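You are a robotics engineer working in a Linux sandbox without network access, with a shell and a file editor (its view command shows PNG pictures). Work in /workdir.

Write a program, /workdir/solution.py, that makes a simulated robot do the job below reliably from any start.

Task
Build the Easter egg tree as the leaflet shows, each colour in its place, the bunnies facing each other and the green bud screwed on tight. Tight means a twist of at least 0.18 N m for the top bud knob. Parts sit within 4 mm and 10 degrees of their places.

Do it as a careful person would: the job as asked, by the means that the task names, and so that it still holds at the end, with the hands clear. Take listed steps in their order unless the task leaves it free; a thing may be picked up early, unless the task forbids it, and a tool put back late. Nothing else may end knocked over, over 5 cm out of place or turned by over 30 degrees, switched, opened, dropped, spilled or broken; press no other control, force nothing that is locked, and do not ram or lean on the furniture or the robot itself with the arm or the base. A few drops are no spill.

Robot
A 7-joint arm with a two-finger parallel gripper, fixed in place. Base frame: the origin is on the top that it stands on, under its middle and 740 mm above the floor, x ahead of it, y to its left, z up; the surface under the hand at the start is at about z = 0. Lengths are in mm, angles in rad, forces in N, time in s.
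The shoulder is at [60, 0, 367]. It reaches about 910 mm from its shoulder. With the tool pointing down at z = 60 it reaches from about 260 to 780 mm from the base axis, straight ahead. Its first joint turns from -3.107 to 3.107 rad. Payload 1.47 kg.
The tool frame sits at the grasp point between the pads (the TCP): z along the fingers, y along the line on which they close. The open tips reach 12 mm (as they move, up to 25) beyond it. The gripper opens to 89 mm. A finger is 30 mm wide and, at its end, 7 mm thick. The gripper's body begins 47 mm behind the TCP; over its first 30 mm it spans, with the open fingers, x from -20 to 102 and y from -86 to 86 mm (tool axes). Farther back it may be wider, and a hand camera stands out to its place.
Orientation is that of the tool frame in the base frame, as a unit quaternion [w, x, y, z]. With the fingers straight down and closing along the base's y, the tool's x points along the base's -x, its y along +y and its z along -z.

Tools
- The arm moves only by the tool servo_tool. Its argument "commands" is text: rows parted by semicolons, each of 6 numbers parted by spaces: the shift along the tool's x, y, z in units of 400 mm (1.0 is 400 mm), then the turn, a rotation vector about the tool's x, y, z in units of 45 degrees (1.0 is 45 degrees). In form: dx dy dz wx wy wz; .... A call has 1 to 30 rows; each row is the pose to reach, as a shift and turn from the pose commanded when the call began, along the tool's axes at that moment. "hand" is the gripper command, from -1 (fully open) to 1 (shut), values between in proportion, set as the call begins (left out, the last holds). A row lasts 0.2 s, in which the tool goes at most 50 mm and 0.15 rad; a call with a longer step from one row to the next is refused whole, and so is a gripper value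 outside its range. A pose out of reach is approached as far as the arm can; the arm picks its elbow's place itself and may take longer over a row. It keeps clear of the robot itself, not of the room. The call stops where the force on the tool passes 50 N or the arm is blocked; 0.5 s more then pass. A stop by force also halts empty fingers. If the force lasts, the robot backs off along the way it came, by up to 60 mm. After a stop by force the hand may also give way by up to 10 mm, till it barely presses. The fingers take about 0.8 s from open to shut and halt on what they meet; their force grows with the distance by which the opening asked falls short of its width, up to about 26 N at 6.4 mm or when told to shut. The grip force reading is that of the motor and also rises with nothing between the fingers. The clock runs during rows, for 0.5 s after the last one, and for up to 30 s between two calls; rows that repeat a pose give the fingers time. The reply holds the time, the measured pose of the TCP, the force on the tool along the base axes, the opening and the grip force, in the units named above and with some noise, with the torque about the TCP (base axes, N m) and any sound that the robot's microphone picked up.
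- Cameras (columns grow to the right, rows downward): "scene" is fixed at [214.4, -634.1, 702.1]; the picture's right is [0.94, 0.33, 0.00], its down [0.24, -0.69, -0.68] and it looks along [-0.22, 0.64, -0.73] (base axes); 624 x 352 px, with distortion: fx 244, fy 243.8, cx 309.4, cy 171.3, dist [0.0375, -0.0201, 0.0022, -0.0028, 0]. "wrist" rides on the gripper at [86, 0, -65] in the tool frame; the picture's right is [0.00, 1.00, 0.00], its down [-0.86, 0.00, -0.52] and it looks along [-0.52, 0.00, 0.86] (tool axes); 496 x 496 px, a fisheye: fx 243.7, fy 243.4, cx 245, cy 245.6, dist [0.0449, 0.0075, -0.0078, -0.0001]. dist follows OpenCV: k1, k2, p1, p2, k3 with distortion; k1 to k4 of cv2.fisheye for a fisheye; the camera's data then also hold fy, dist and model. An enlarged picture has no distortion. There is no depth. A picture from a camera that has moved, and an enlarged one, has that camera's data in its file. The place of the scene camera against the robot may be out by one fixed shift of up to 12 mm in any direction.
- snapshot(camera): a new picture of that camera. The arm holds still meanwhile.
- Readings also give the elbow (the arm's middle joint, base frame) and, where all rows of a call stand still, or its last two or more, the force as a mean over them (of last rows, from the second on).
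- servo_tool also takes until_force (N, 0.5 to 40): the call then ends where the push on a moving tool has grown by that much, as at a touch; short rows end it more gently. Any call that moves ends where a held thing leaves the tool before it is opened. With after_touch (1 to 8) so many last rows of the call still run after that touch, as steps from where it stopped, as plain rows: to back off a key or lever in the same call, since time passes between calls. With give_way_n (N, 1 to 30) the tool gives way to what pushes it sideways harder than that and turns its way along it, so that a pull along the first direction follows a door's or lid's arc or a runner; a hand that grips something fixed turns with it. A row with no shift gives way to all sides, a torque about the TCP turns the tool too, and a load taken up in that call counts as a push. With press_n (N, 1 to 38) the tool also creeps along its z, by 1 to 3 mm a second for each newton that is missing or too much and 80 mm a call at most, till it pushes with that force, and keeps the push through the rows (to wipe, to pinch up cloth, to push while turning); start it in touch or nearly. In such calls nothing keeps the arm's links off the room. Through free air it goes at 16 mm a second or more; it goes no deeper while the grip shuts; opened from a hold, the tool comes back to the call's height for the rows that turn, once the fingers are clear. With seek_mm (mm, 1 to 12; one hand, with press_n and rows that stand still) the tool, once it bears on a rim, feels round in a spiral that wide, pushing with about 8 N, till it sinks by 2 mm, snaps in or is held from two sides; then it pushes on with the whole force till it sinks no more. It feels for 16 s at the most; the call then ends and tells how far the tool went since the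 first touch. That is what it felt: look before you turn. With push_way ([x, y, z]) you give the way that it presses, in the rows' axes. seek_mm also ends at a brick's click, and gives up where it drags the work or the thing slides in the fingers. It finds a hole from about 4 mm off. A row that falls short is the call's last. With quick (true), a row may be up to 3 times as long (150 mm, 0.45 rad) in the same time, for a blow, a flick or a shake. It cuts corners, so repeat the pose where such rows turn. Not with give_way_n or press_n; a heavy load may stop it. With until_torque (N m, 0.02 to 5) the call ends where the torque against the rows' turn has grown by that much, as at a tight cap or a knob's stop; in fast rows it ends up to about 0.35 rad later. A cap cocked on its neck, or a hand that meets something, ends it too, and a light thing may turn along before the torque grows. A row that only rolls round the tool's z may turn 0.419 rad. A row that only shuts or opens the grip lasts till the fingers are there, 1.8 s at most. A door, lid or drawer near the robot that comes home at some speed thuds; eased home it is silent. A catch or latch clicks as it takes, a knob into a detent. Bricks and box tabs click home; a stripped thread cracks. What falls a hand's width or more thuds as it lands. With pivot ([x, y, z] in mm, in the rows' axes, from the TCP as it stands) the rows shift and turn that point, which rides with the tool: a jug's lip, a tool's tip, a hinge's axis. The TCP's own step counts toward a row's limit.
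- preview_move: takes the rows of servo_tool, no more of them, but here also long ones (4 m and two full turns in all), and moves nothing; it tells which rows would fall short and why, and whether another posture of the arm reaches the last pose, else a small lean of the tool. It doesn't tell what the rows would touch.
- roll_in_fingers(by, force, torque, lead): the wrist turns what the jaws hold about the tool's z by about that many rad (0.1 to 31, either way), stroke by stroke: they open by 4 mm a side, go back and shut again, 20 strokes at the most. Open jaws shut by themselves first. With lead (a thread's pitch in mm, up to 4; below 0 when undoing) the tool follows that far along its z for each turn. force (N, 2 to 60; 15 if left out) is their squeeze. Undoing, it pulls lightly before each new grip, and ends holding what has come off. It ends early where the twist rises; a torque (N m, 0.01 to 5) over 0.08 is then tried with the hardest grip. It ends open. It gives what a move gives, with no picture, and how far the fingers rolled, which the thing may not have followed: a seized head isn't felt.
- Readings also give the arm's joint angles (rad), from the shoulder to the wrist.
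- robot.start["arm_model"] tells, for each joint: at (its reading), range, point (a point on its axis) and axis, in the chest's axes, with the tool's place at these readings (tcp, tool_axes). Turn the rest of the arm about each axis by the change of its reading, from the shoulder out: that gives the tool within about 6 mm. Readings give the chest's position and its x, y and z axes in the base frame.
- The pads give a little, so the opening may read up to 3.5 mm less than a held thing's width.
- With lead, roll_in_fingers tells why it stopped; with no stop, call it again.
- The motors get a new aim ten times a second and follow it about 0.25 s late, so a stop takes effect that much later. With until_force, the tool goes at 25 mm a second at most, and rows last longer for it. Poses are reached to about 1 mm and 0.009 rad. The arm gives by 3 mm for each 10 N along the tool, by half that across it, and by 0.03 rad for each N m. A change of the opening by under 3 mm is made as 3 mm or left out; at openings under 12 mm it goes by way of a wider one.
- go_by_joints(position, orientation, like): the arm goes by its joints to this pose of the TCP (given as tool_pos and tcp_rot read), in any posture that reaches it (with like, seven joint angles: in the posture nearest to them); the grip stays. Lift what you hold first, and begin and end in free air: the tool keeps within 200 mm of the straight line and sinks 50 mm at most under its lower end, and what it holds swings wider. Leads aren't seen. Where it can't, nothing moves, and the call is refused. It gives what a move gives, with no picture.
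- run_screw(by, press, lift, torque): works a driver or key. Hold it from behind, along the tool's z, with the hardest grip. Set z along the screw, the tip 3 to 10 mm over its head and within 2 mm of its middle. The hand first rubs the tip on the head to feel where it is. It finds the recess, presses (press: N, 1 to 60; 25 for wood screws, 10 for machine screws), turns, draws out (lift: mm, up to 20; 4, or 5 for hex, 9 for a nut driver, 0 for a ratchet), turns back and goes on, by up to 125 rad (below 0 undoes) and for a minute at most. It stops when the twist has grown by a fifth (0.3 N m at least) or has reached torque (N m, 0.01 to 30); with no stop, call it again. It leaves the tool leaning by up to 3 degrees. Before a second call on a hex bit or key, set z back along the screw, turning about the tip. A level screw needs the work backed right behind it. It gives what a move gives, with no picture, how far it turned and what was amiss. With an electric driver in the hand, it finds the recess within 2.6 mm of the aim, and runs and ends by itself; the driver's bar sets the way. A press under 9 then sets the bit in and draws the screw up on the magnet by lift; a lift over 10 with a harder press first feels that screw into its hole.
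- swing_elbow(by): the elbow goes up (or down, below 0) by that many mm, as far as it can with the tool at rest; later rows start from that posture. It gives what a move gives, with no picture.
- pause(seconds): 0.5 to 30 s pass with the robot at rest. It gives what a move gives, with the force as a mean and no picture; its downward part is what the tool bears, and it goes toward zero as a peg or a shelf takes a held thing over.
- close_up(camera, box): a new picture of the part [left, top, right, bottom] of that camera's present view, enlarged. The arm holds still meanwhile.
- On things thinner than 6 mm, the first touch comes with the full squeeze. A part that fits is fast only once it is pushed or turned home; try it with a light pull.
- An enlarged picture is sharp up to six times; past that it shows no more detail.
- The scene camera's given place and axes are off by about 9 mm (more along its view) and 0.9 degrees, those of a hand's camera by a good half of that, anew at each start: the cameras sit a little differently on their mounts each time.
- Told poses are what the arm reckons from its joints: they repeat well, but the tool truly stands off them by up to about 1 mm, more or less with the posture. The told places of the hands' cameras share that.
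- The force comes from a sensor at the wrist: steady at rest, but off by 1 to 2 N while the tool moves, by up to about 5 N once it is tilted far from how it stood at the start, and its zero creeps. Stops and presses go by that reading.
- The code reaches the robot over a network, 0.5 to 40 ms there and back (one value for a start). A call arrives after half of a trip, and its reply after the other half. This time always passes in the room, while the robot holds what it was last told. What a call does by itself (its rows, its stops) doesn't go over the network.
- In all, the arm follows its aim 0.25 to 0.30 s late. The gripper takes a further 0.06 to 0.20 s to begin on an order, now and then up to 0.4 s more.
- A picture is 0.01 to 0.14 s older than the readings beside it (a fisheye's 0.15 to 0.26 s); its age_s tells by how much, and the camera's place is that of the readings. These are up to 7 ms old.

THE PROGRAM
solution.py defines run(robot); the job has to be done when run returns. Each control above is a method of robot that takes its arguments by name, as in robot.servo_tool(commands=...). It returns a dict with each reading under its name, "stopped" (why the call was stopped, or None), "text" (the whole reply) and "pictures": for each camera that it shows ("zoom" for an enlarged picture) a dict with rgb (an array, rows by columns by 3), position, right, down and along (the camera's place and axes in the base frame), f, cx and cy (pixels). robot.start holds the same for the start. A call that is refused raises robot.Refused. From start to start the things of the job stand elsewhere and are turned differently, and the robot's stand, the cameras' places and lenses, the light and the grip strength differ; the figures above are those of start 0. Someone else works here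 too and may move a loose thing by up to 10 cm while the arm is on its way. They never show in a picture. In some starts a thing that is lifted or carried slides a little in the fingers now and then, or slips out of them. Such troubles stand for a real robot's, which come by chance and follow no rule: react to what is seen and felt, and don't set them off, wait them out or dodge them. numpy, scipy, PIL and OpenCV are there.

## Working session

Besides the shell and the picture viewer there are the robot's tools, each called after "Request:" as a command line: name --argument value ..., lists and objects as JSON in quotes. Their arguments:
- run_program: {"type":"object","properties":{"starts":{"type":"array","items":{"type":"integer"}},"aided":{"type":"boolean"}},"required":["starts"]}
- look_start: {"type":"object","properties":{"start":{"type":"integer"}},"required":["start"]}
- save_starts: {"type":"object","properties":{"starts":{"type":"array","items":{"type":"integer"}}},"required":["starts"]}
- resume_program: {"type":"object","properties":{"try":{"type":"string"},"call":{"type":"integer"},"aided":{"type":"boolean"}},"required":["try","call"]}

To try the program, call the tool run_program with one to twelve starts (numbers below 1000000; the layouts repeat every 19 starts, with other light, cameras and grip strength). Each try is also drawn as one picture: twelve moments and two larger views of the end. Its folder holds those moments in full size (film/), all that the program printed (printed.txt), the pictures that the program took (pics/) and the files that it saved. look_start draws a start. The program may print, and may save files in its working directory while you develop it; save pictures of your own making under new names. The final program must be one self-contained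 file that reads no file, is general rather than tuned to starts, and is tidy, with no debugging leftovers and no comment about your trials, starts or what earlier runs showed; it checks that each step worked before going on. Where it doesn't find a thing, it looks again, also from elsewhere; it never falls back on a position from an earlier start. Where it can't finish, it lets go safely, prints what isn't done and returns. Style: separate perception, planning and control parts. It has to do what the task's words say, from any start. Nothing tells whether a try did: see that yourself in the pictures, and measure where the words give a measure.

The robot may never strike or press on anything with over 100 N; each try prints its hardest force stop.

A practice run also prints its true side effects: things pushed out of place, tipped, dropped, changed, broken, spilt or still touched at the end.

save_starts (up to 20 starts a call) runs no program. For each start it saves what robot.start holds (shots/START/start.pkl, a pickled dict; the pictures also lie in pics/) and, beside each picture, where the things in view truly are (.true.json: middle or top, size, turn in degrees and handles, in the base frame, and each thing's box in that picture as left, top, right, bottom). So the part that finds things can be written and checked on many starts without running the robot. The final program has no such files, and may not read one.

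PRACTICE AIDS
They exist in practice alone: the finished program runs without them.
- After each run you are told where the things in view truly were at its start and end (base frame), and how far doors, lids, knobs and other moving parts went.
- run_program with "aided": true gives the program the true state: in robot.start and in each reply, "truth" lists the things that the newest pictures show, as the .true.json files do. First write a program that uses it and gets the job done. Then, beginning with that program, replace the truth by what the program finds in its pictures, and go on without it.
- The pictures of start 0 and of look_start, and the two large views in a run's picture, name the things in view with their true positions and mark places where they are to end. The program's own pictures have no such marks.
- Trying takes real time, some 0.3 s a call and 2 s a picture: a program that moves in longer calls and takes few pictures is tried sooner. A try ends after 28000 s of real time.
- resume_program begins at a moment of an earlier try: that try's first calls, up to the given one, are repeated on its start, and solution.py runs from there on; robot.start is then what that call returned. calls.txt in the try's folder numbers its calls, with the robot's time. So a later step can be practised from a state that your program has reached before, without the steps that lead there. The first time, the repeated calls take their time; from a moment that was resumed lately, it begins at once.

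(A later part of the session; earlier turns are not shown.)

View /workdir/tmp/b.png

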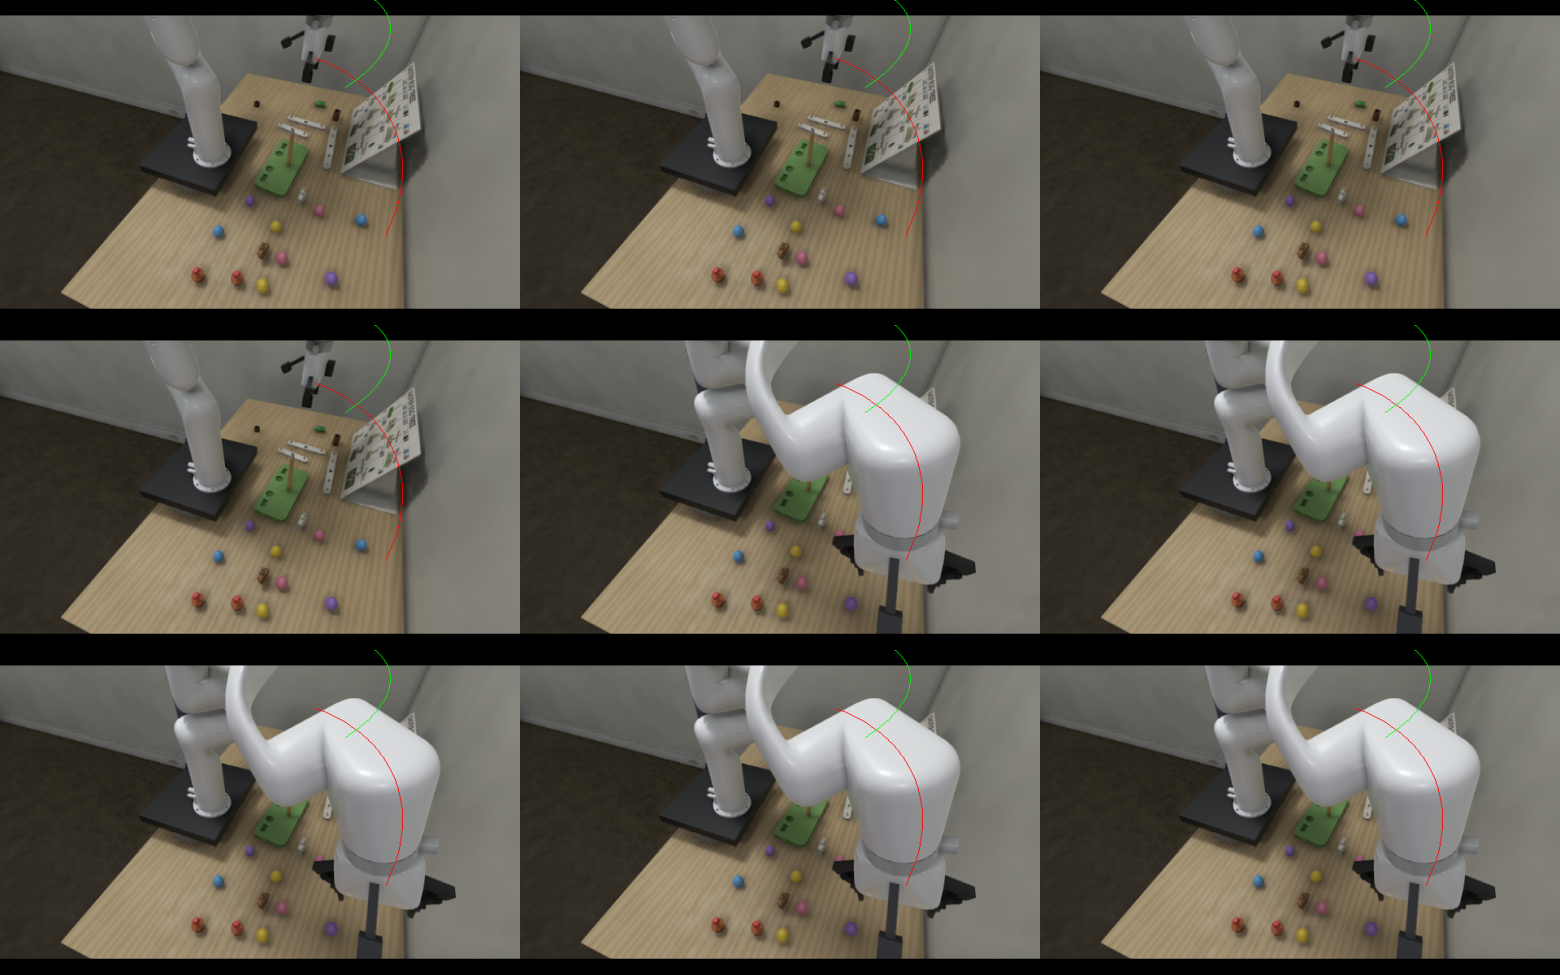

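View /workdir/tmp/a.png

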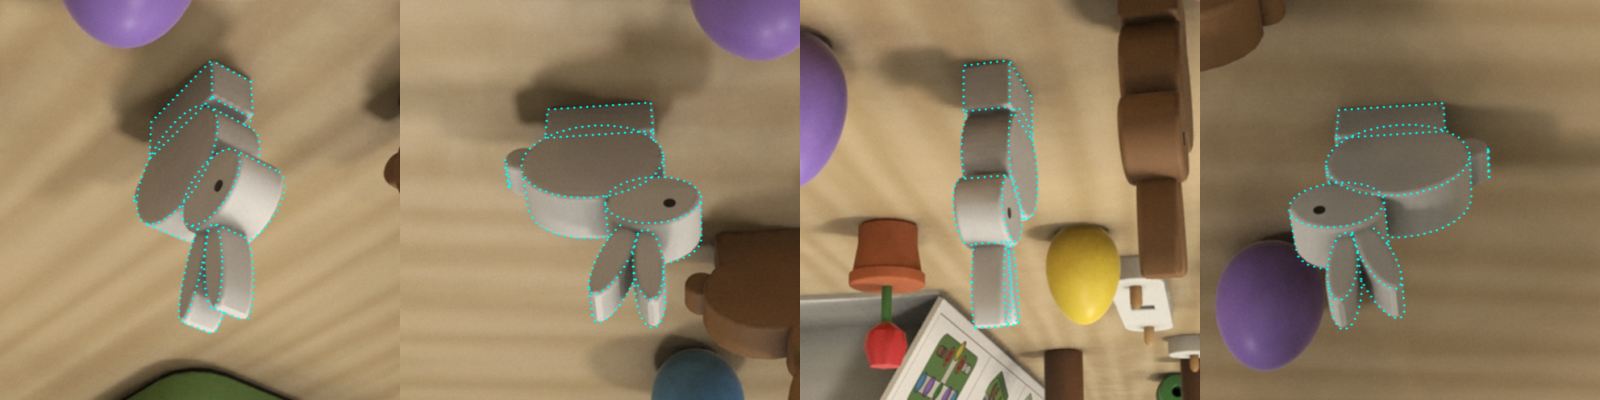

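```bash
cd /workdir && ls -la . dev runs
```

```text
.:
total 44
drwxr-xr-x  8 agent agent 4096 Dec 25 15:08 .
drwxr-xr-x 22 root  root  4096 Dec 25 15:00 ..
drwxr-xr-x  2 agent agent 4096 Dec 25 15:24 dev
drwxr-xr-x  2 agent agent 4096 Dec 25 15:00 pics
drwxr-xr-x  9 agent agent 4096 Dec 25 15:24 runs
drwxr-xr-x 21 agent agent 4096 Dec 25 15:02 shots
-rw-r--r--  1 agent agent 4955 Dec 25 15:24 solution.py
drwxr-xr-x  3 agent agent 4096 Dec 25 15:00 start0
drwxr-xr-x  2 agent agent 4096 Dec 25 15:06 tmp

dev:
total 64
drwxr-xr-x 2 agent agent 4096 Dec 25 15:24 .
drwxr-xr-x 8 agent agent 4096 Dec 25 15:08 ..
-rw-r--r-- 1 agent agent 1821 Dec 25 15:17 P8.pkl
-rw-r--r-- 1 agent agent 2698 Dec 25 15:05 base.py
-rw-r--r-- 1 agent agent 2031 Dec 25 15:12 kin.py
-rw-r--r-- 1 agent agent 1348 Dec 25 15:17 m1.py
-rw-r--r-- 1 agent agent 1123 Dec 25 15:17 m2.py
-rw-r--r-- 1 agent agent  945 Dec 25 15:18 m3.py
-rw-r--r-- 1 agent agent 4663 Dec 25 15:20 m4.py
-rw-r--r-- 1 agent agent  667 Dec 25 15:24 m5.py
-rw-r--r-- 1 agent agent 2137 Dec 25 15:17 meas.py
-rw-r--r-- 1 agent agent  946 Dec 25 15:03 truth.py
-rw-r--r-- 1 agent agent  691 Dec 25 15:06 view.py
-rw-r--r-- 1 agent agent 4451 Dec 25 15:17 vis0.py

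runs:
total 36
drwxr-xr-x 9 agent agent 4096 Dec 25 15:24 .
drwxr-xr-x 8 agent agent 4096 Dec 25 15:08 ..
drwxr-xr-x 3 agent agent 4096 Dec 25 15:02 002_start1
drwxr-xr-x 4 agent agent 4096 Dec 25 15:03 003_start3
drwxr-xr-x 4 agent agent 4096 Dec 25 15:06 004_start8
drwxr-xr-x 4 agent agent 4096 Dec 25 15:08 005_start3
drwxr-xr-x 4 agent agent 4096 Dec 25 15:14 006_start8
drwxr-xr-x 4 agent agent 4096 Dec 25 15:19 007_start8
drwxr-xr-x 4 agent agent 4096 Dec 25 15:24 008_start5
```

```bash
cd /workdir && cat dev/kin.py dev/base.py dev/vis0.py dev/view.py dev/truth.py
```

```text
import numpy as np
def rot(axis,a):
    a=np.asarray(a,float); c,s=np.cos(a),np.sin(a); R=np.zeros(a.shape+(3,3)); i,j=(axis+1)%3,(axis+2)%3
    R[...,axis,axis]=1; R[...,i,i]=c; R[...,j,j]=c; R[...,j,i]=s; R[...,i,j]=-s; return R
def wrap(a): return (a+np.pi)%(2*np.pi)-np.pi
S=np.array([60,0,367.]); UP=np.array([52.5,0,293]); FORE=np.array([-77.5,0,342.5]); HAND=np.array([-76,0,247.]); FLIP=np.diag([-1.,-1,1])
LIM=np.array([[-3.05433, 3.05433], [-2.02458, 2.05949], [-3.05433, 3.05433], [-0.05236, 3.15905], [-3.05433, 3.05433], [-1.65806, 3.10669], [-3.05433, 3.05433]])
def frames(q):
    Rs=[];R=np.eye(3)
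    for i in range(7): R=R@rot(1 if i%2 else 2,q[...,i]); Rs.append(R)
    E=S+Rs[2]@UP; W=E+Rs[3]@FORE
    return Rs,E,W,W+Rs[5]@HAND,Rs[6]@FLIP
def jac(q):
    Rs,E,W,p,R=frames(q); F=W+Rs[5]@(HAND*[1,0,0])
    J=[]
    for i,o in enumerate((S,S,S,E,W,W,F)):
        a=Rs[i][...,:,1 if i%2 else 2]; J.append(np.concatenate([np.cross(a,p-o)/300,a],-1))
    return np.stack(J,-1),p,R
def postures(p,R,q7=np.linspace(-3,3,121)):
    R6=R@FLIP@rot(2,-q7); W=p-R6@HAND-S; d=np.linalg.norm(W,axis=1); w=W/d[:,None]
    a,b=np.linalg.norm(UP),np.linalg.norm(FORE); c=(d*d-a*a-b*b)/(2*a*b)
    q4=np.arccos(np.clip(c,-1,1))+np.arctan2(UP[0],UP[2])-np.arctan2(FORE[0],FORE[2])
    L=UP+rot(1,q4)@FORE; g=np.arctan2(L[:,0],L[:,2]); beta=q4-g
    a6=R6[:,:,1]; k=(w*a6).sum(1); e=a6-k[:,None]*w; ne=np.linalg.norm(e,axis=1); e/=ne[:,None]
    cs=-k/np.tan(beta)/ne; ok=(abs(c)<1)&(abs(cs)<1); out=[]
    for sg in (1,-1):
        m=cs[:,None]*e+sg*np.sqrt(np.clip(1-cs*cs,0,1))[:,None]*np.cross(w,e)
        R3=np.stack([m,np.cross(w,m),w],-1)@rot(1,-g); T=(R3@rot(1,q4)).transpose(0,2,1)@R6
        q5=np.arctan2(-T[:,0,1],T[:,1,1]); q6=np.arctan2(-T[:,2,0],T[:,2,2])
        for s2 in (1,-1):
            q=np.c_[np.arctan2(s2*R3[:,1,2],s2*R3[:,0,2]),s2*np.arccos(R3[:,2,2]),np.arctan2(s2*R3[:,2,1],-s2*R3[:,2,0]),q4,q5,q6,q7]
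            out.append(q[ok])
    q=np.vstack(out); return q[((q>LIM[:,0])&(q<LIM[:,1])).all(1)]
import numpy as np, pickle, cv2, time
from scipy.spatial.transform import Rotation as Rot
def Rq(q): return Rot.from_quat([q[1],q[2],q[3],q[0]]).as_matrix()
def qR(R):
    q=Rot.from_matrix(R).as_quat(); return [float(q[3]),float(q[0]),float(q[1]),float(q[2])]
DOWN=np.diag([-1.,1,-1])
def Rz(a): return Rot.from_euler('z',a,degrees=True).as_matrix()
def Ry(a): return Rot.from_euler('y',a,degrees=True).as_matrix()
def Rx(a): return Rot.from_euler('x',a,degrees=True).as_matrix()
def ori(yaw,tilt=0,roll=0): return Rz(yaw)@DOWN@Ry(tilt)@Rx(roll)
class A:
    def __init__(s,robot):
        s.r=robot; s.last=robot.start; s.p=np.array(s.last['tool_pos']); s.R=Rq(s.last['tcp_rot']); s.log=[]
    def rows(s,p,R,step=45,rstep=0.14,n=None):
        d=s.R.T@(np.array(p)-s.p); w=Rot.from_matrix(s.R.T@R).as_rotvec()
        n=n or int(max(1,np.ceil(np.linalg.norm(d)/step),np.ceil(np.linalg.norm(w)/rstep)))
        return [np.r_[d*k/n/400,w*k/n/(np.pi/4)] for k in range(1,n+1)]
    def txt(s,rows): return ';'.join(' '.join('%.6f'%v for v in r) for r in rows)
    def move(s,p,R,step=45,hold=1,**kw):
        rows=s.rows(p,R,step); rows+= [rows[-1]]*hold
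        r=s.r.servo_tool(commands=s.txt(rows),**kw); s.last=r
        s.p=np.array(p,float); s.R=R
        e=np.array(r['tool_pos'])-s.p
        if r['stopped'] or np.linalg.norm(e)>2: print('move',np.round(p),'err',e.round(1),r['stopped'],r['text'][:300]); s.p=np.array(r['tool_pos']); s.R=Rq(r['tcp_rot'])
        return r
    def prev(s,p,R,n=1): return s.r.preview_move(commands=s.txt(s.rows(p,R,n=n)))
    def keep(s,tag,pic): s.log.append(dict(tag=tag,pic=pic,pos=s.last['tool_pos'],rot=s.last['tcp_rot'],q=s.last['joint angles'],gap=s.last['finger_gap']))
    def snap(s,tag,cam='wrist'):
        r=s.r.snapshot(camera=cam); s.keep(tag,r['pictures'][cam]); return r['pictures'][cam]
    def zoom(s,tag,box,cam='wrist'):
        r=s.r.close_up(camera=cam,box=[int(b) for b in box]); s.keep(tag,r['pictures']['zoom']); return r['pictures']['zoom']
    def pix(s,P):
        c=s.p+s.R@np.array([86.5,0,-64.4]); Rc=s.R@np.array([[0,1,0],[-.856,0,-.517],[-.517,0,.856]]).T
        v=Rc.T@(np.array(P)-c); th=np.arctan2(np.hypot(v[0],v[1]),v[2]); r=243.7*th*(1+.0449*th**2+.0075*th**4-.0078*th**6)
        return np.array([245,245.6])+r*v[:2]/(np.hypot(v[0],v[1])+1e-9), np.linalg.norm(v)
    def zoomat(s,tag,P,size):
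        u,d=s.pix(P); h=max(42,243.7*size/d/2); return s.zoom(tag,np.clip([u[0]-h,u[1]-h,u[0]+h,u[1]+h],0,496))
    def lookat(s,P,dist,yaw,tilt):
        R=ori(yaw,tilt); c=np.array(P)-dist*(R@np.array([-.517,0,.856])); return s.move(c-R@np.array([86.5,0,-64.4]),R)
    def save(s): pickle.dump(s.log,open('log.pkl','wb'))
import numpy as np, cv2
from scipy.spatial.transform import Rotation
def pose(p=(0,0,0),R=None):
    T=np.eye(4); T[:3,3]=p
    if R is not None: T[:3,:3]=R
    return T
def twist(v): return pose(v[:3],Rotation.from_rotvec(v[3:]).as_matrix())
def apply(T,X): return X@T[:3,:3].T+T[:3,3]
inv=np.linalg.inv
def unit(v): return v/(np.linalg.norm(v,axis=-1,keepdims=True)+1e-12)
class View:
    def __init__(s,pic):
        s.pic=pic; s.rgb=pic['rgb']; U,_,V=np.linalg.svd(np.c_[pic['right'],pic['down'],pic['along']]); s.told=pose(pic['position'],U@V)
        s.img=cv2.GaussianBlur(s.rgb.astype(np.float32),(0,0),.8)
    def pixels(s,X):
        p=s.pic
        if p.get('model')=='fisheye':
            r=np.hypot(X[:,0],X[:,1])+1e-9; t=np.arctan2(r,X[:,2]); k=p['dist']; t2=t*t
            xy=X[:,:2]*(t*(1+t2*(k[0]+t2*(k[1]+t2*(k[2]+t2*k[3]))))/r)[:,None]
        else: xy=X[:,:2]/np.maximum(X[:,2:],1e-3)
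        return xy*[p['f'],p.get('fy',p['f'])]+[p['cx'],p['cy']]
class Solid:
    def __init__(s,rings,rim=False):
        m,n,_=rings.shape; s.V=rings.reshape(-1,3); s.rim=rim
        j,i=np.mgrid[:m,:n]; v=j*n+i; nx=j*n+(i+1)%n
        s.E=np.r_[np.c_[v.ravel(),nx.ravel()],np.c_[v[:-1].ravel(),v[1:].ravel()]]
        if rim: return
        c=s.V.mean(0); N=unit(np.cross(s.V[nx[1:]]-s.V[v[:-1]],s.V[v[1:]]-s.V[nx[:-1]])).reshape(-1,3)
        cap=unit(np.cross(rings[0]-rings[0].mean(0),np.roll(rings[0],1,0)-rings[0].mean(0)).sum(0))
        N=np.r_[N,[cap,cap]]; P=np.r_[s.V[v[:-1].ravel()],rings[[0,-1],0]]
        s.N=N*np.sign(((P-c)*N).sum(1))[:,None]; s.D=(s.N*P).sum(1); nf=(m-1)*n
        s.F=np.r_[np.c_[np.where(j==0,nf,v-n).ravel(),np.where(j==m-1,nf+1,v).ravel()],np.c_[v[:-1].ravel(),(j*n+(i-1)%n)[:-1].ravel()]]
        s.sharp=(s.N[s.F[:,0]]*s.N[s.F[:,1]]).sum(1)<.5
    def edges(s,eye):
        if s.rim: return s.E
        f=(s.N@eye>s.D)[s.F]; return s.E[(f[:,0]!=f[:,1])|(s.sharp&f[:,0])]
    def hides(s,eye,X):
        if s.rim: return np.zeros(len(X),bool)
        a=s.D-.15-s.N@eye; b=(X-eye)@s.N.T; t=a/np.where(abs(b)<1e-9,1e-9,b)
        return np.where(b<0,t,0).max(1)<np.minimum(np.where(b>=0,t,1).min(1),1)
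def prism(poly,z0,z1): return Solid(np.array([np.c_[poly,np.full(len(poly),z)] for z in (z0,z1)]))
def rim(poly,z): return Solid(np.c_[poly,np.full(len(poly),z)][None],True)
def circle(r,c=(0,0),n=32): a=np.arange(n)*2*np.pi/n; return np.c_[np.cos(a),np.sin(a)]*r+c
def rect(l,w,c=(0,0)): return np.array([[1,1],[-1,1],[-1,-1],[1,-1]])*[l/2,w/2]+c
def rounded(l,w,r,n=5):
    return np.array([[sx*(l/2-r)+r*np.cos(a),sy*(w/2-r)+r*np.sin(a)] for k,(sx,sy) in enumerate(((1,1),(-1,1),(-1,-1),(1,-1))) for a in (k+np.linspace(0,1,n))*np.pi/2])
def lathe(prof,c=(0,0),n=32): return Solid(np.array([np.c_[circle(r,c,n),np.full(n,z)] for r,z in prof]))
def outline(view,C,solids,step=5,block=()):
    """C: model->camera. returns (solid,v0,v1,t),X,uv,normal"""
    eye=inv(C)[:3,3]; out=[]
    for k,so in enumerate(solids):
        E=so.edges(eye); Y=apply(C,so.V); uv=view.pixels(Y); E=E[(Y[E,2]>10).all(1)]
        if not len(E): continue
        ln=np.minimum(np.linalg.norm(uv[E[:,1]]-uv[E[:,0]],axis=1),2000); cum=np.cumsum(ln); at=np.arange(step/2,cum[-1],step)
        e=np.searchsorted(cum,at); t=1-(cum[e]-at)/ln[e]; a,b=so.V[E[e,0]],so.V[E[e,1]]; X=a+t[:,None]*(b-a)
        u=view.pixels(apply(C,X)); d=unit(view.pixels(apply(C,X+.1*unit(b-a)))-u); ok=(u>6).all(1)&(u<np.array(view.rgb.shape[1::-1])-7).all(1)
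        for o in list(solids)+list(block):
            if o is not so and ok.any(): ok[ok]&=~o.hides(eye,X[ok])
        out.append(np.c_[np.full(len(e),k),E[e],t,X,u,-d[:,1],d[:,0]][ok])
    o=np.vstack(out) if out else np.zeros((0,11)); return o[:,:4],o[:,4:7],o[:,7:9],o[:,9:]
def search(view,u,n,reach):
    d=np.arange(-np.ceil(reach)-2,np.ceil(reach)+2.1,.5); tg=n[:,::-1]*[1,-1]; P=0
    for k in (-2,0,2):
        g=(u[:,None]+d[:,None]*n[:,None]+k*tg[:,None]).astype(np.float32); P=P+cv2.remap(view.img,g[...,0],g[...,1],cv2.INTER_CUBIC,borderMode=cv2.BORDER_REPLICATE)/3
    G=np.linalg.norm(P[:,4:]-P[:,:-4],axis=2); d=d[2:-2]; rel=G/(P[:,2:-2].mean(2)+25)
    pk=np.zeros_like(G,bool); pk[:,1:-1]=(G[:,1:-1]>=G[:,:-2])&(G[:,1:-1]>G[:,2:])
    sc=np.where(pk,np.sqrt(rel)*np.exp(-(d/reach)**2),0); k=np.clip(sc.argmax(1),1,len(d)-2); i=np.arange(len(u))
    a,b,c=G[i,k-1],G[i,k],G[i,k+1]; off=d[k]+.25*(a-c)/np.minimum(a-2*b+c,-1e-6)
    return off,(sc[i,k]>0)&(rel[i,k]>.06)
import pickle,cv2,numpy as np,sys
def mont(L,c,size=None,labels=None):
    if size: L=[cv2.resize(i,(size,int(size*i.shape[0]/i.shape[1])),interpolation=cv2.INTER_AREA if size<i.shape[1] else cv2.INTER_CUBIC) for i in L]
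    h=max(i.shape[0] for i in L); w=max(i.shape[1] for i in L)
    L=[np.pad(i,((0,h-i.shape[0]),(0,w-i.shape[1]),(0,0))).copy() for i in L]
    if labels:
        for i,l in zip(L,labels): cv2.putText(i,str(l),(3,14),0,.5,(255,255,0),1)
    L=L+[np.zeros_like(L[0])]*((-len(L))%c)
    return np.vstack([np.hstack(L[i:i+c]) for i in range(0,len(L),c)])
def out(L,c,name='a',size=None,labels=None): cv2.imwrite(f'/workdir/tmp/{name}.png',mont(L,c,size,labels)[...,::-1])
import json,pickle,numpy as np
def things(s):
    out=[]
    for c in ('scene','wrist'):
        for t in json.load(open(f'/workdir/shots/{s}/pics/000_{c}.true.json'))['things']:
            if not any(t['name']==o['name'] and t['centre']==o['centre'] for o in out): out.append(t)
    return sorted(out,key=lambda t:t['name'])
if __name__=='__main__':
    for s in range(19):
        st=pickle.load(open(f'/workdir/shots/{s}/start.pkl','rb'))
        print('==',s,st['tool_pos'],st['tcp_rot'],st['chest position'],st['pictures']['scene']['position'],st['pictures']['scene']['f'],st['pictures']['wrist']['f'],st['pictures']['wrist']['rgb'].shape)
        d={}
        for t in things(s): d.setdefault(t['name'],[]).append((int(t['centre'][0]),int(t['centre'][1]),int(t['yaw'])))
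        print('   ',d)
    sz={}
    for s in range(19):
        for t in things(s): sz.setdefault(t['name'],set()).add(tuple(t['size']+t['foot_top_z']))
    print(sz)
```

View /workdir/start0/pics/000_scene.png

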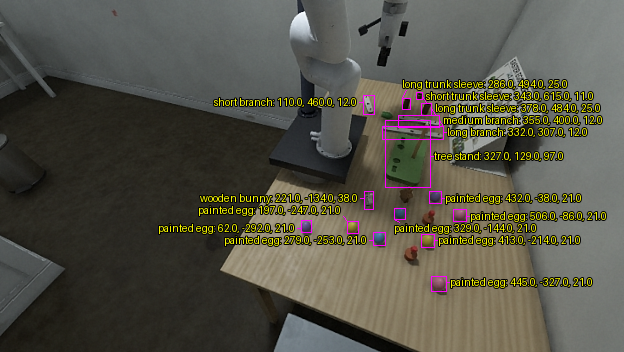

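View /workdir/start0/pics/000_wrist.png

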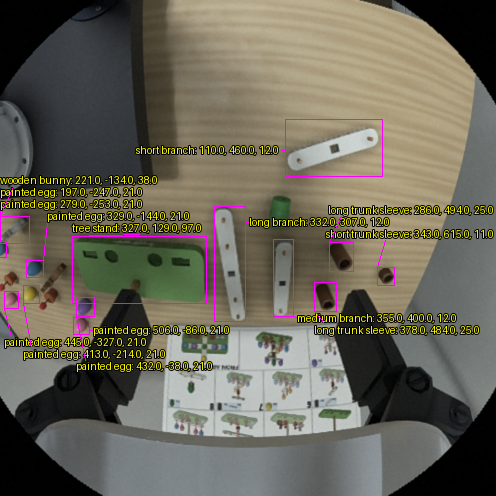

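```bash
cd /workdir && python dev/truth.py | cut -c1-900; cat shots/0/pics/000_scene.true.json | head -c 2500
```

```text
== 0 [146.0, 329.7, 296.1] [0.0, 0.001, 1.0, 0.0] [0.1, -0.0, 366.9] [ 214.4 -634.1  702.1] 244.0 243.7 (496, 496, 3)
    {'long branch': [(332, 307, 5)], 'long trunk sleeve': [(286, 494, -123), (378, 484, 126)], 'medium branch': [(355, 400, -178)], 'painted egg': [(445, -327, 27), (506, -86, -3), (329, -144, -179), (279, -253, 52), (197, -247, -25), (413, -214, 49), (432, -38, 165), (62, -292, 115)], 'short branch': [(110, 460, 112)], 'short trunk sleeve': [(343, 615, 166)], 'tree stand': [(327, 129, -94)], 'wooden bunny': [(221, -134, -65)]}
== 1 [285.8, -304.8, 300.5] [0.001, 0.001, 1.0, 0.0] [0.1, 0.1, 366.9] [395.9 483.1 542.2] 240.3 243.7 (496, 496, 3)
    {'long branch': [(431, 29, -55)], 'long trunk sleeve': [(267, 194, -43), (421, -126, 14)], 'medium branch': [(529, 256, -80)], 'painted egg': [(-106, -401, -71), (156, -345, 44), (52, -387, 47), (431, -454, 109), (129, -571, 62), (119, -224, 82), (207, -516, 30)], 'potted wooden tulip': [(366, -218, -151)], 'short branch': [(494, 80, -51)], 'short trunk sleeve': [(602, 40, -49)], 'tree stand': [(277, -117, -141)], 'wooden bunny': [(235, -370, -158)]}
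== 2 [413.6, -189.4, 301.9] [0.0, 0.0, 1.0, 0.0] [-0.1, 0.0, 367.0] [  57.8 -485.3  541.8] 273.5 243.7 (496, 496, 3)
    {'long branch': [(537, 170, -53)], 'long trunk sleeve': [(726, 170, 8), (357, 268, 6)], 'medium branch': [(494, 474, -145)], 'painted egg': [(143, -193, -3), (202, -436, -21), (380, -291, -135), (68, -327, -80), (72, -159, -158), (183, -152, 140), (177, -366, 111), (537, -204, -96)], 'short branch': [(545, 315, -57)], 'short trunk sleeve': [(784, 246, 110)], 'tree stand': [(295, 84, -6)], 'wooden bunny': [(336, -141, -121)]}
== 3 [448.2, 255.6, 289.2] [0.0, 0.0, 1.0, 0.0] [-0.2, 0.0, 367.0] [220.4 488.5 698.3] 280.4 243.7 (496, 496, 3)
    {'long branch': [(432, 109, 83)], 'long trunk sleeve': [(289, 353, -103), (121, 290, -20)], 'medium branch': [(110, 385, -17)], 'painted egg': [(401, -152, -104), (332, -451, 93), (299, -166, 178), (288, -376, -58), (221, -376, -24), (156, -260, -32), (239, -465, 150), (457, -140, -77)], 'short branch': [(291, 291, 3)], 'short trunk sleeve': [(321, 229, 100)], 'tree stand': [(249, 32, -78)], 'wooden bunny': [(399, -79, -107)]}
== 4 [295.6, -233.6, 352.4] [0.0, 0.001, 1.0, 0.0] [-0.1, -0.3, 367.0] [  50.5 -632.5  542.2] 247.7 243.7 (496, 496, 3)
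    {'long branch': [(390, -33, 125)], 'long trunk sleeve': [(554, -63, 156), (428, -193, -56)], 'medium branch': [(446, 47, -42)], 'painted egg': [(11, -438, 70), (332, -464, -55), (358, -222, 33), (207, -408, -72), (-116, -329, 11), (60, -151, -13), (262, -362, 129), (145, -523, 0)], 'short branch': [(497, 156, 19)], 'short trunk sleeve': [(601, 132, -36)], 'tree stand': [(214, -162, -135)], 'wooden bunny': [(122, -323, -151)]}
== 5 [294.5, 307.7, 292.2] [0.0, 0.0, 1.0, -0.001] [-0.2, -0.0, 367.1] [ 393.8 -484.3  701.7] 292.6 243.7 (496, 496, 3)
    {'long branch': [(429, 286, 93)], 'long trunk sleeve': [(37, 232, -177), (417, 480, -29)], 'medium branch': [(299, 400, -4)], 'painted egg': [(446, -30, 77), (379, -213, -159), (181, -208, -162), (571, -14, -22), (354, -296, -69), (336, -131, 88), (227, -76, 129), (514, -216, -19)], 'short branch': [(258, 329, -13)], 'short trunk sleeve': [(45, 449, -121)], 'tree stand': [(281, 113, -96)], 'wooden bunny': [(383, -4, -102)]}
== 6 [369.9, -257.4, 282.7] [0.0, 0.0, 1.0, -0.001] [0.1, 0.1, 366.9] [230.5 635.5 543.2] 233.6 243.7 (496, 496, 3)
    {'long branch': [(280, 218, -2)], 'long trunk sleeve': [(397, 308, -28), (338, 369, -81)], 'medium branch': [(216, 286, -175)], 'painted egg': [(347, -218, -162), (507, -322, -30), (162, -117, -98), (543, -12, -115), (280, -376, 92), (200, -384, 68), (67, -177, -68), (196, -526, 34)], 'short branch': [(199, 400, 12)], 'short trunk sleeve': [(384, 519, 168)], 'tree stand': [(288, 30, -102)], 'wooden bunny': [(407, -203, -109)]}
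== 7 [462.4, 17.6, 278.2] [0.0, 0.0, 1.0, 0.0] [-0.1, 0.0, 367.0] [403.  641.3 697.2] 222.7 243.7 (496, 496, 3)
    {'long branch': [(310, 338, 175)], 'long trunk sleeve': [(52, 421, -140), (440, 454, -153)], 'medium branch': [(217, 424, -161)], 'painted egg': [(316, -268, 131), (323, -83, 64), (375, -349, -152), (392, -281, -148), (487, -55, 149), (153, 52, 74), (201, -185, -22)], 'potted wooden tulip': [(473, -154, -68)], 'short branch': [(173, 593, 2)], 'short trunk sleeve': [(288, 563, -84)], 'tree stand': [(343, 124, -87)], 'wooden bunny': [(382, -54, -101)]}
== 8 [410.3, -5.4, 353.6] [-0.001, 0.0, 1.0, 0.0] [0.0, 0.1, 367.1] [231.8 500.6 698.4] 222.7 243.7 (496, 496, 3)
    {'long branch': [(247, 549, -2)], 'long trunk sleeve': [(352, 628, -77), (448, 584, -17)], 'medium branch': [(142, 767, -89)], 'painted egg': [(338, -39, -2), (349, -181, 81), (283, -31, 151), (299, 48, 27), (191, 126, -137), (399, 256, -59), (457, 44, -152), (222, -70, 38)], 'short branch': [(380, 377, -90)], 'short trunk sleeve': [(131, 621, 82)], 'tree stand': [(257, 323, -90)], 'wooden bunny': [(405, 82, -86)]}
== 9 [81.7, 486.3, 327.2] [0.0, 0.001, 1.0, 0.0] [-0.1, -0.0, 366.9] [227.4 643.8 696.9] 248.2 243.7 (496, 496, 3)
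    {'long branch': [(408, 503, 91)], 'long trunk sleeve': [(81, 499, 128), (160, 391, -84)], 'medium branch': [(265, 525, 6)], 'painted egg': [(361, -100, 77), (140, -261, 96), (424, -118, 109), (176, -170, 64), (201, -17, -26), (419, -220, -99), (252, -143, 66), (416, -24, -94)], 'short branch': [(221, 653, 112)], 'short trunk sleeve': [(41, 406, -108)], 'tree stand': [(278, 195, -123)], 'wooden bunny': [(294, -45, -108)]}
== 10 [444.8, 246.1, 282.0] [0.001, 0.0, 1.0, 0.001] [0.1, -0.0, 367.0] [229.4 490.3 698.9] 235.9 243.7 (496, 496, 3)
    {'long branch': [(314, 80, 171)], 'long trunk sleeve': [(81, 393, 131), (385, 398, 162)], 'medium branch': [(347, 203, 35)], 'painted egg': [(561, -301, -107), (602, -204, -43), (420, -527, 59), (191, -575, 17), (192, -491, -93), (383, -113, 148), (326, -355, -156), (82, -373, 140)], 'short branch': [(258, 335, -13)], 'short trunk sleeve': [(126, 325, -20)], 'tree stand': [(241, -106, -89)], 'wooden bunny': [(368, -279, -72)]}
== 11 [255.3, 464.1, 281.4] [0.0, 0.0, 1.0, 0.001] [0.1, -0.1, 367.2] [ 396.2 -484.2  701.6] 255.2 243.7 (496, 496, 3)
    {'long branch': [(216, 293, -6)], 'long trunk sleeve': [(421, 345, 148), (73, 512, -15)], 'medium branch': [(266, 643, 179)], 'painted egg': [(334, -211, -9), (595, 21, 67), (402, 115, -42), (405, -334, 105), (221, -228, -119), (105, -274, 11), (136, -379, -164), (460, -232, -103)], 'short branch': [(239, 439, 110)], 'short trunk sleeve': [(438, 482, -40)], 'tree stand': [(292, 107, -89)], 'wooden bunny': [(415, -108, -69)]}
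== 12 [355.7, 131.8, 326.8] [0.0, 0.0, 1.0, 0.0] [-0.2, 0.2, 367.1] [ 393.8 -486.8  700.2] 233.4 243.7 (496, 496, 3)
    {'long branch': [(79, 302, -54)], 'long trunk sleeve': [(409, 179, -39), (304, 374, -85)], 'medium branch': [(198, 486, -88)], 'painted egg': [(392, 67, 47), (125, -263, -115), (353, -201, 123), (65, -374, 129), (274, -397, -32), (186, -351, 25), (387, -444, 68), (382, -379, 156)], 'short branch': [(291, 300, 19)], 'short trunk sleeve': [(397, 385, -147)], 'tree stand': [(249, 41, 87)], 'wooden bunny': [(275, -175, -110)]}
== 13 [492.5, 206.8, 272.2] [0.0, 0.001, 1.0, 0.0] [0.1, 0.1, 367.0] [219.3 486.2 699.6] 288.4 243.7 (496, 496, 3)
    {'long branch': [(281, 128, 2)], 'long trunk sleeve': [(402, 298, 42), (74, 238, -154)], 'medium branch': [(320, 312, -81)], 'painted egg': [(121, -239, 156), (490, -181, 69), (228, -495, 89), (382, -552, -41), (222, -438, 66), (600, -267, -23), (399, -229, -160), (130, -446, -64)], 'short branch': [(175, 337, -163)], 'short trunk sleeve': [(444, 157, 78)], 'tree stand': [(264, -55, -95)], 'wooden bunny': [(341, -274, -116)]}
== 14 [238.1, 468.3, 281.1] [0.0, 0.0, 1.0, 0.0] [-0.0, -0.1, 367.0] [ 221.3 -480.7  544.8] 254.1 243.7 (496, 496, 3)
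    {'long branch': [(320, 412, -2)], 'long trunk sleeve': [(363, 662, 177), (421, 588, 117)], 'medium branch': [(19, 400, -64)], 'painted egg': [(362, 271, -167), (237, -72, 141), (118, -192, 81), (389, -145, 92), (240, -134, 102), (549, 201, 152), (190, 0, 10), (531, 92, -163)], 'short branch': [(251, 651, 52)], 'short trunk sleeve': [(359, 507, 64)], 'tree stand': [(222, 204, -112)], 'wooden bunny': [(349, 13, -89)]}
== 15 [451.9, 100.2, 340.7] [0.0, 0.001, 1.0, 0.0] [0.2, 0.1, 367.0] [ 403.  -485.1  540.6] 222.7 243.7 (496, 496, 3)
    {'long branch': [(220, 207, 113)], 'long trunk sleeve': [(269, 607, -6), (356, 390, 1)], 'medium branch': [(162, 421, 21)], 'painted egg': [(484, -215, -49), (250, -133, 10), (267, 23, 161), (115, -261, -12), (224, -433, 1), (429, -354, -101), (173, -155, 49), (168, -236, 6)], 'short branch': [(390, 520, 165)], 'short trunk sleeve': [(306, 432, -5)], 'tree stand': [(468, 38, 12)], 'wooden bunny': [(388, -103, -75)]}
== 16 [268.8, -442.9, 315.3] [0.0, 0.001, 1.0, -0.001] [-0.0, -0.1, 367.0] [228.3 633.  544.2] 259.2 243.7 (496, 496, 3)
    {'long branch': [(406, -62, 77)], 'long trunk sleeve': [(401, 144, 173), (156, 182, 107)], 'medium branch': [(68, 279, -89)], 'painted egg': [(621, -260, 63), (167, -412, 80), (116, -150, -82), (99, -492, 8), (297, -570, -113), (471, -228, 172), (355, -414, 165), (174, -307, 65)], 'short branch': [(238, 110, -165)], 'short trunk sleeve': [(207, 408, 122)], 'tree stand': [(250, -102, -108)], 'wooden bunny': [(309, -348, -106)]}
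== 17 [462.8, -2.1, 266.4] [0.0, 0.001, 1.0, 0.0] [0.1, -0.2, 367.0] [388.7 496.5 538.5] 222.7 243.7 (496, 496, 3)
    {'long branch': [(319, 331, 4)], 'long trunk sleeve': [(326, 507, 30), (427, 412, -24)], 'medium branch': [(227, 602, -163)], 'painted egg': [(444, -176, 103), (503, -15, 87), (223, -94, -104), (338, -231, 50), (447, -15, 170), (306, -161, 12), (416, -297, -140), (157, -374, 25)], 'short branch': [(300, 413, -13)], 'short trunk sleeve': [(270, 530, 71)], 'tree stand': [(229, 123, -90)], 'wooden bunny': [(352, -1, -65)]}
== 18 [453.4, 94.7, 332.0] [0.0, 0.001, 1.0, -0.001] [0.0, -0.1, 367.2] [219.2 487.5 698.3] 239.1 243.7 (496, 496, 3)
    {'long branch': [(273, 196, -8)], 'long trunk sleeve': [(376, 455, -60), (417, 259, 20)], 'medium branch': [(280, 290, 3)], 'painted egg': [(269, -313, 142), (563, -226, 97), (203, -276, -170), (185, -439, -29), (404, -272, -113), (472, -116, 118), (140, -274, -165), (401, -92, 151)], 'short branch': [(303, 465, -87)], 'short trunk sleeve': [(20, 286, 64)], 'tree stand': [(258, 5, -79)], 'wooden bunny': [(277, -227, -108)]}
{'long branch': {(250.0, 28.0, 23.0, 0.0, 23.0)}, 'long trunk sleeve': {(28.0, 27.0, 50.0, 0.0, 50.0)}, 'medium branch': {(176.0, 28.0, 23.0, 0.0, 23.0)}, 'painted egg': {(32.0, 32.0, 41.0, 0.0, 41.0)}, 'short branch': {(144.0, 28.0, 23.0, 0.0, 23.0)}, 'short trunk sleeve': {(28.0, 27.0, 22.0, 0.0, 22.0)}, 'tree stand': {(260.0, 120.0, 194.0, 0.0, 194.0)}, 'wooden bunny': {(51.0, 14.0, 76.0, 0.0, 76.0)}, 'potted wooden tulip': {(32.0, 32.0, 61.0, 0.0, 61.0)}}
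{"time_s": 0.0, "things": [{"name": "tree stand", "centre": [327.0, 129.0, 97.0], "size": [260.0, 120.0, 194.0], "yaw": -94.0, "tilt": 0, "foot_top_z": [0.0, 194.0], "box": [385, 120, 430, 187]}, {"name": "short trunk sleeve", "centre": [343.0, 615.0, 11.0], "size": [28.0, 27.0, 22.0], "yaw": 166.0, "tilt": 0, "foot_top_z": [0.0, 22.0], "box": [416, 92, 422, 99]}, {"name": "long branch", "centre": [332.0, 307.0, 12.0], "size": [250.0, 28.0, 23.0], "yaw": 5.0, "tilt": 0, "foot_top_z": [0.0, 23.0], "box": [382, 126, 443, 139]}, {"name": "painted egg", "centre": [445.0, -327.0, 21.0], "size": [32.0, 32.0, 41.0], "yaw": 27.0, "tilt": 0, "foot_top_z": [0.0, 41.0], "box": [431, 276, 446, 291]}, {"name": "painted egg", "centre": [506.0, -86.0, 21.0], "size": [32.0, 32.0, 41.0], "yaw": -3.0, "tilt": 0, "foot_top_z": [0.0, 41.0], "box": [453, 209, 466, 221]}, {"name": "painted egg", "centre": [329.0, -144.0, 21.0], "size": [32.0, 32.0, 41.0], "yaw": -179.0, "tilt": 0, "foot_top_z": [0.0, 41.0], "box": [394, 208, 405, 219]}, {"name": "painted egg", "centre": [279.0, -253.0, 21.0], "size": [32.0, 32.0, 41.0], "yaw": 52.0, "tilt": 0, "foot_top_z": [0.0, 41.0], "box": [373, 232, 385, 245]}, {"name": "long trunk sleeve", "centre": [286.0, 494.0, 25.0], "size": [28.0, 27.0, 50.0], "yaw": -123.0, "tilt": 0, "foot_top_z": [0.0, 50.0], "box": [402, 98, 410, 109]}, {"name": "medium branch", "centre": [355.0, 400.0, 12.0], "size": [176.0, 28.0, 23.0], "yaw": -178.0, "tilt": 0, "foot_top_z": [0.0, 23.0], "box": [398, 115, 439, 127]}, {"name": "painted egg", "centre": [197.0, -247.0, 21.0], "size": [32.0, 32.0, 41.0], "yaw": -25.0, "tilt": 0, "foot_top_z": [0.0, 41.0], "box": [347, 221, 358, 233]}, {"name": "painted egg", "centre": [413.0, -214.0, 21.0], "size": [32.0, 32.0, 41.0], "yaw": 49.0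, "tilt": 0, "foot_top_z": [0.0, 41.0], "box": [421, 234, 434, 247]}, {"name": "long trunk sleeve", "centre": [378.0, 484.0, 25.0], "size": [28.0, 27.0, 50.0], "yaw": 126.0, "tilt": 0, "foot_top_z": [0.0, 50.0], "box": [421, 103, 431, 115]}, {"name": "short branch", "centre": [110.0, 460.0, 12.0], "size": [144.0, 28.0, 23.0], "yaw": 112.0, "tilt": 0, "foot_top_z": [0.0, 23.0], "box": [363, 95, 374, 114]}, {"name": "painted egg", "centre": [432.0, -38.0, 21.0], "size": [32.0, 32.0, 41.0], "yaw": 165.0, "tilt": 0, "foot_top_z": [0.0, 41.0], "box": [429, 191, 441, 203]}, {"name": "painted egg", "centre": [62.0, -292.0, 21.0], "size": [32.0, 32.0, 41.0], "yaw": 115.0, "tilt": 0, "foot_top_z": 
```

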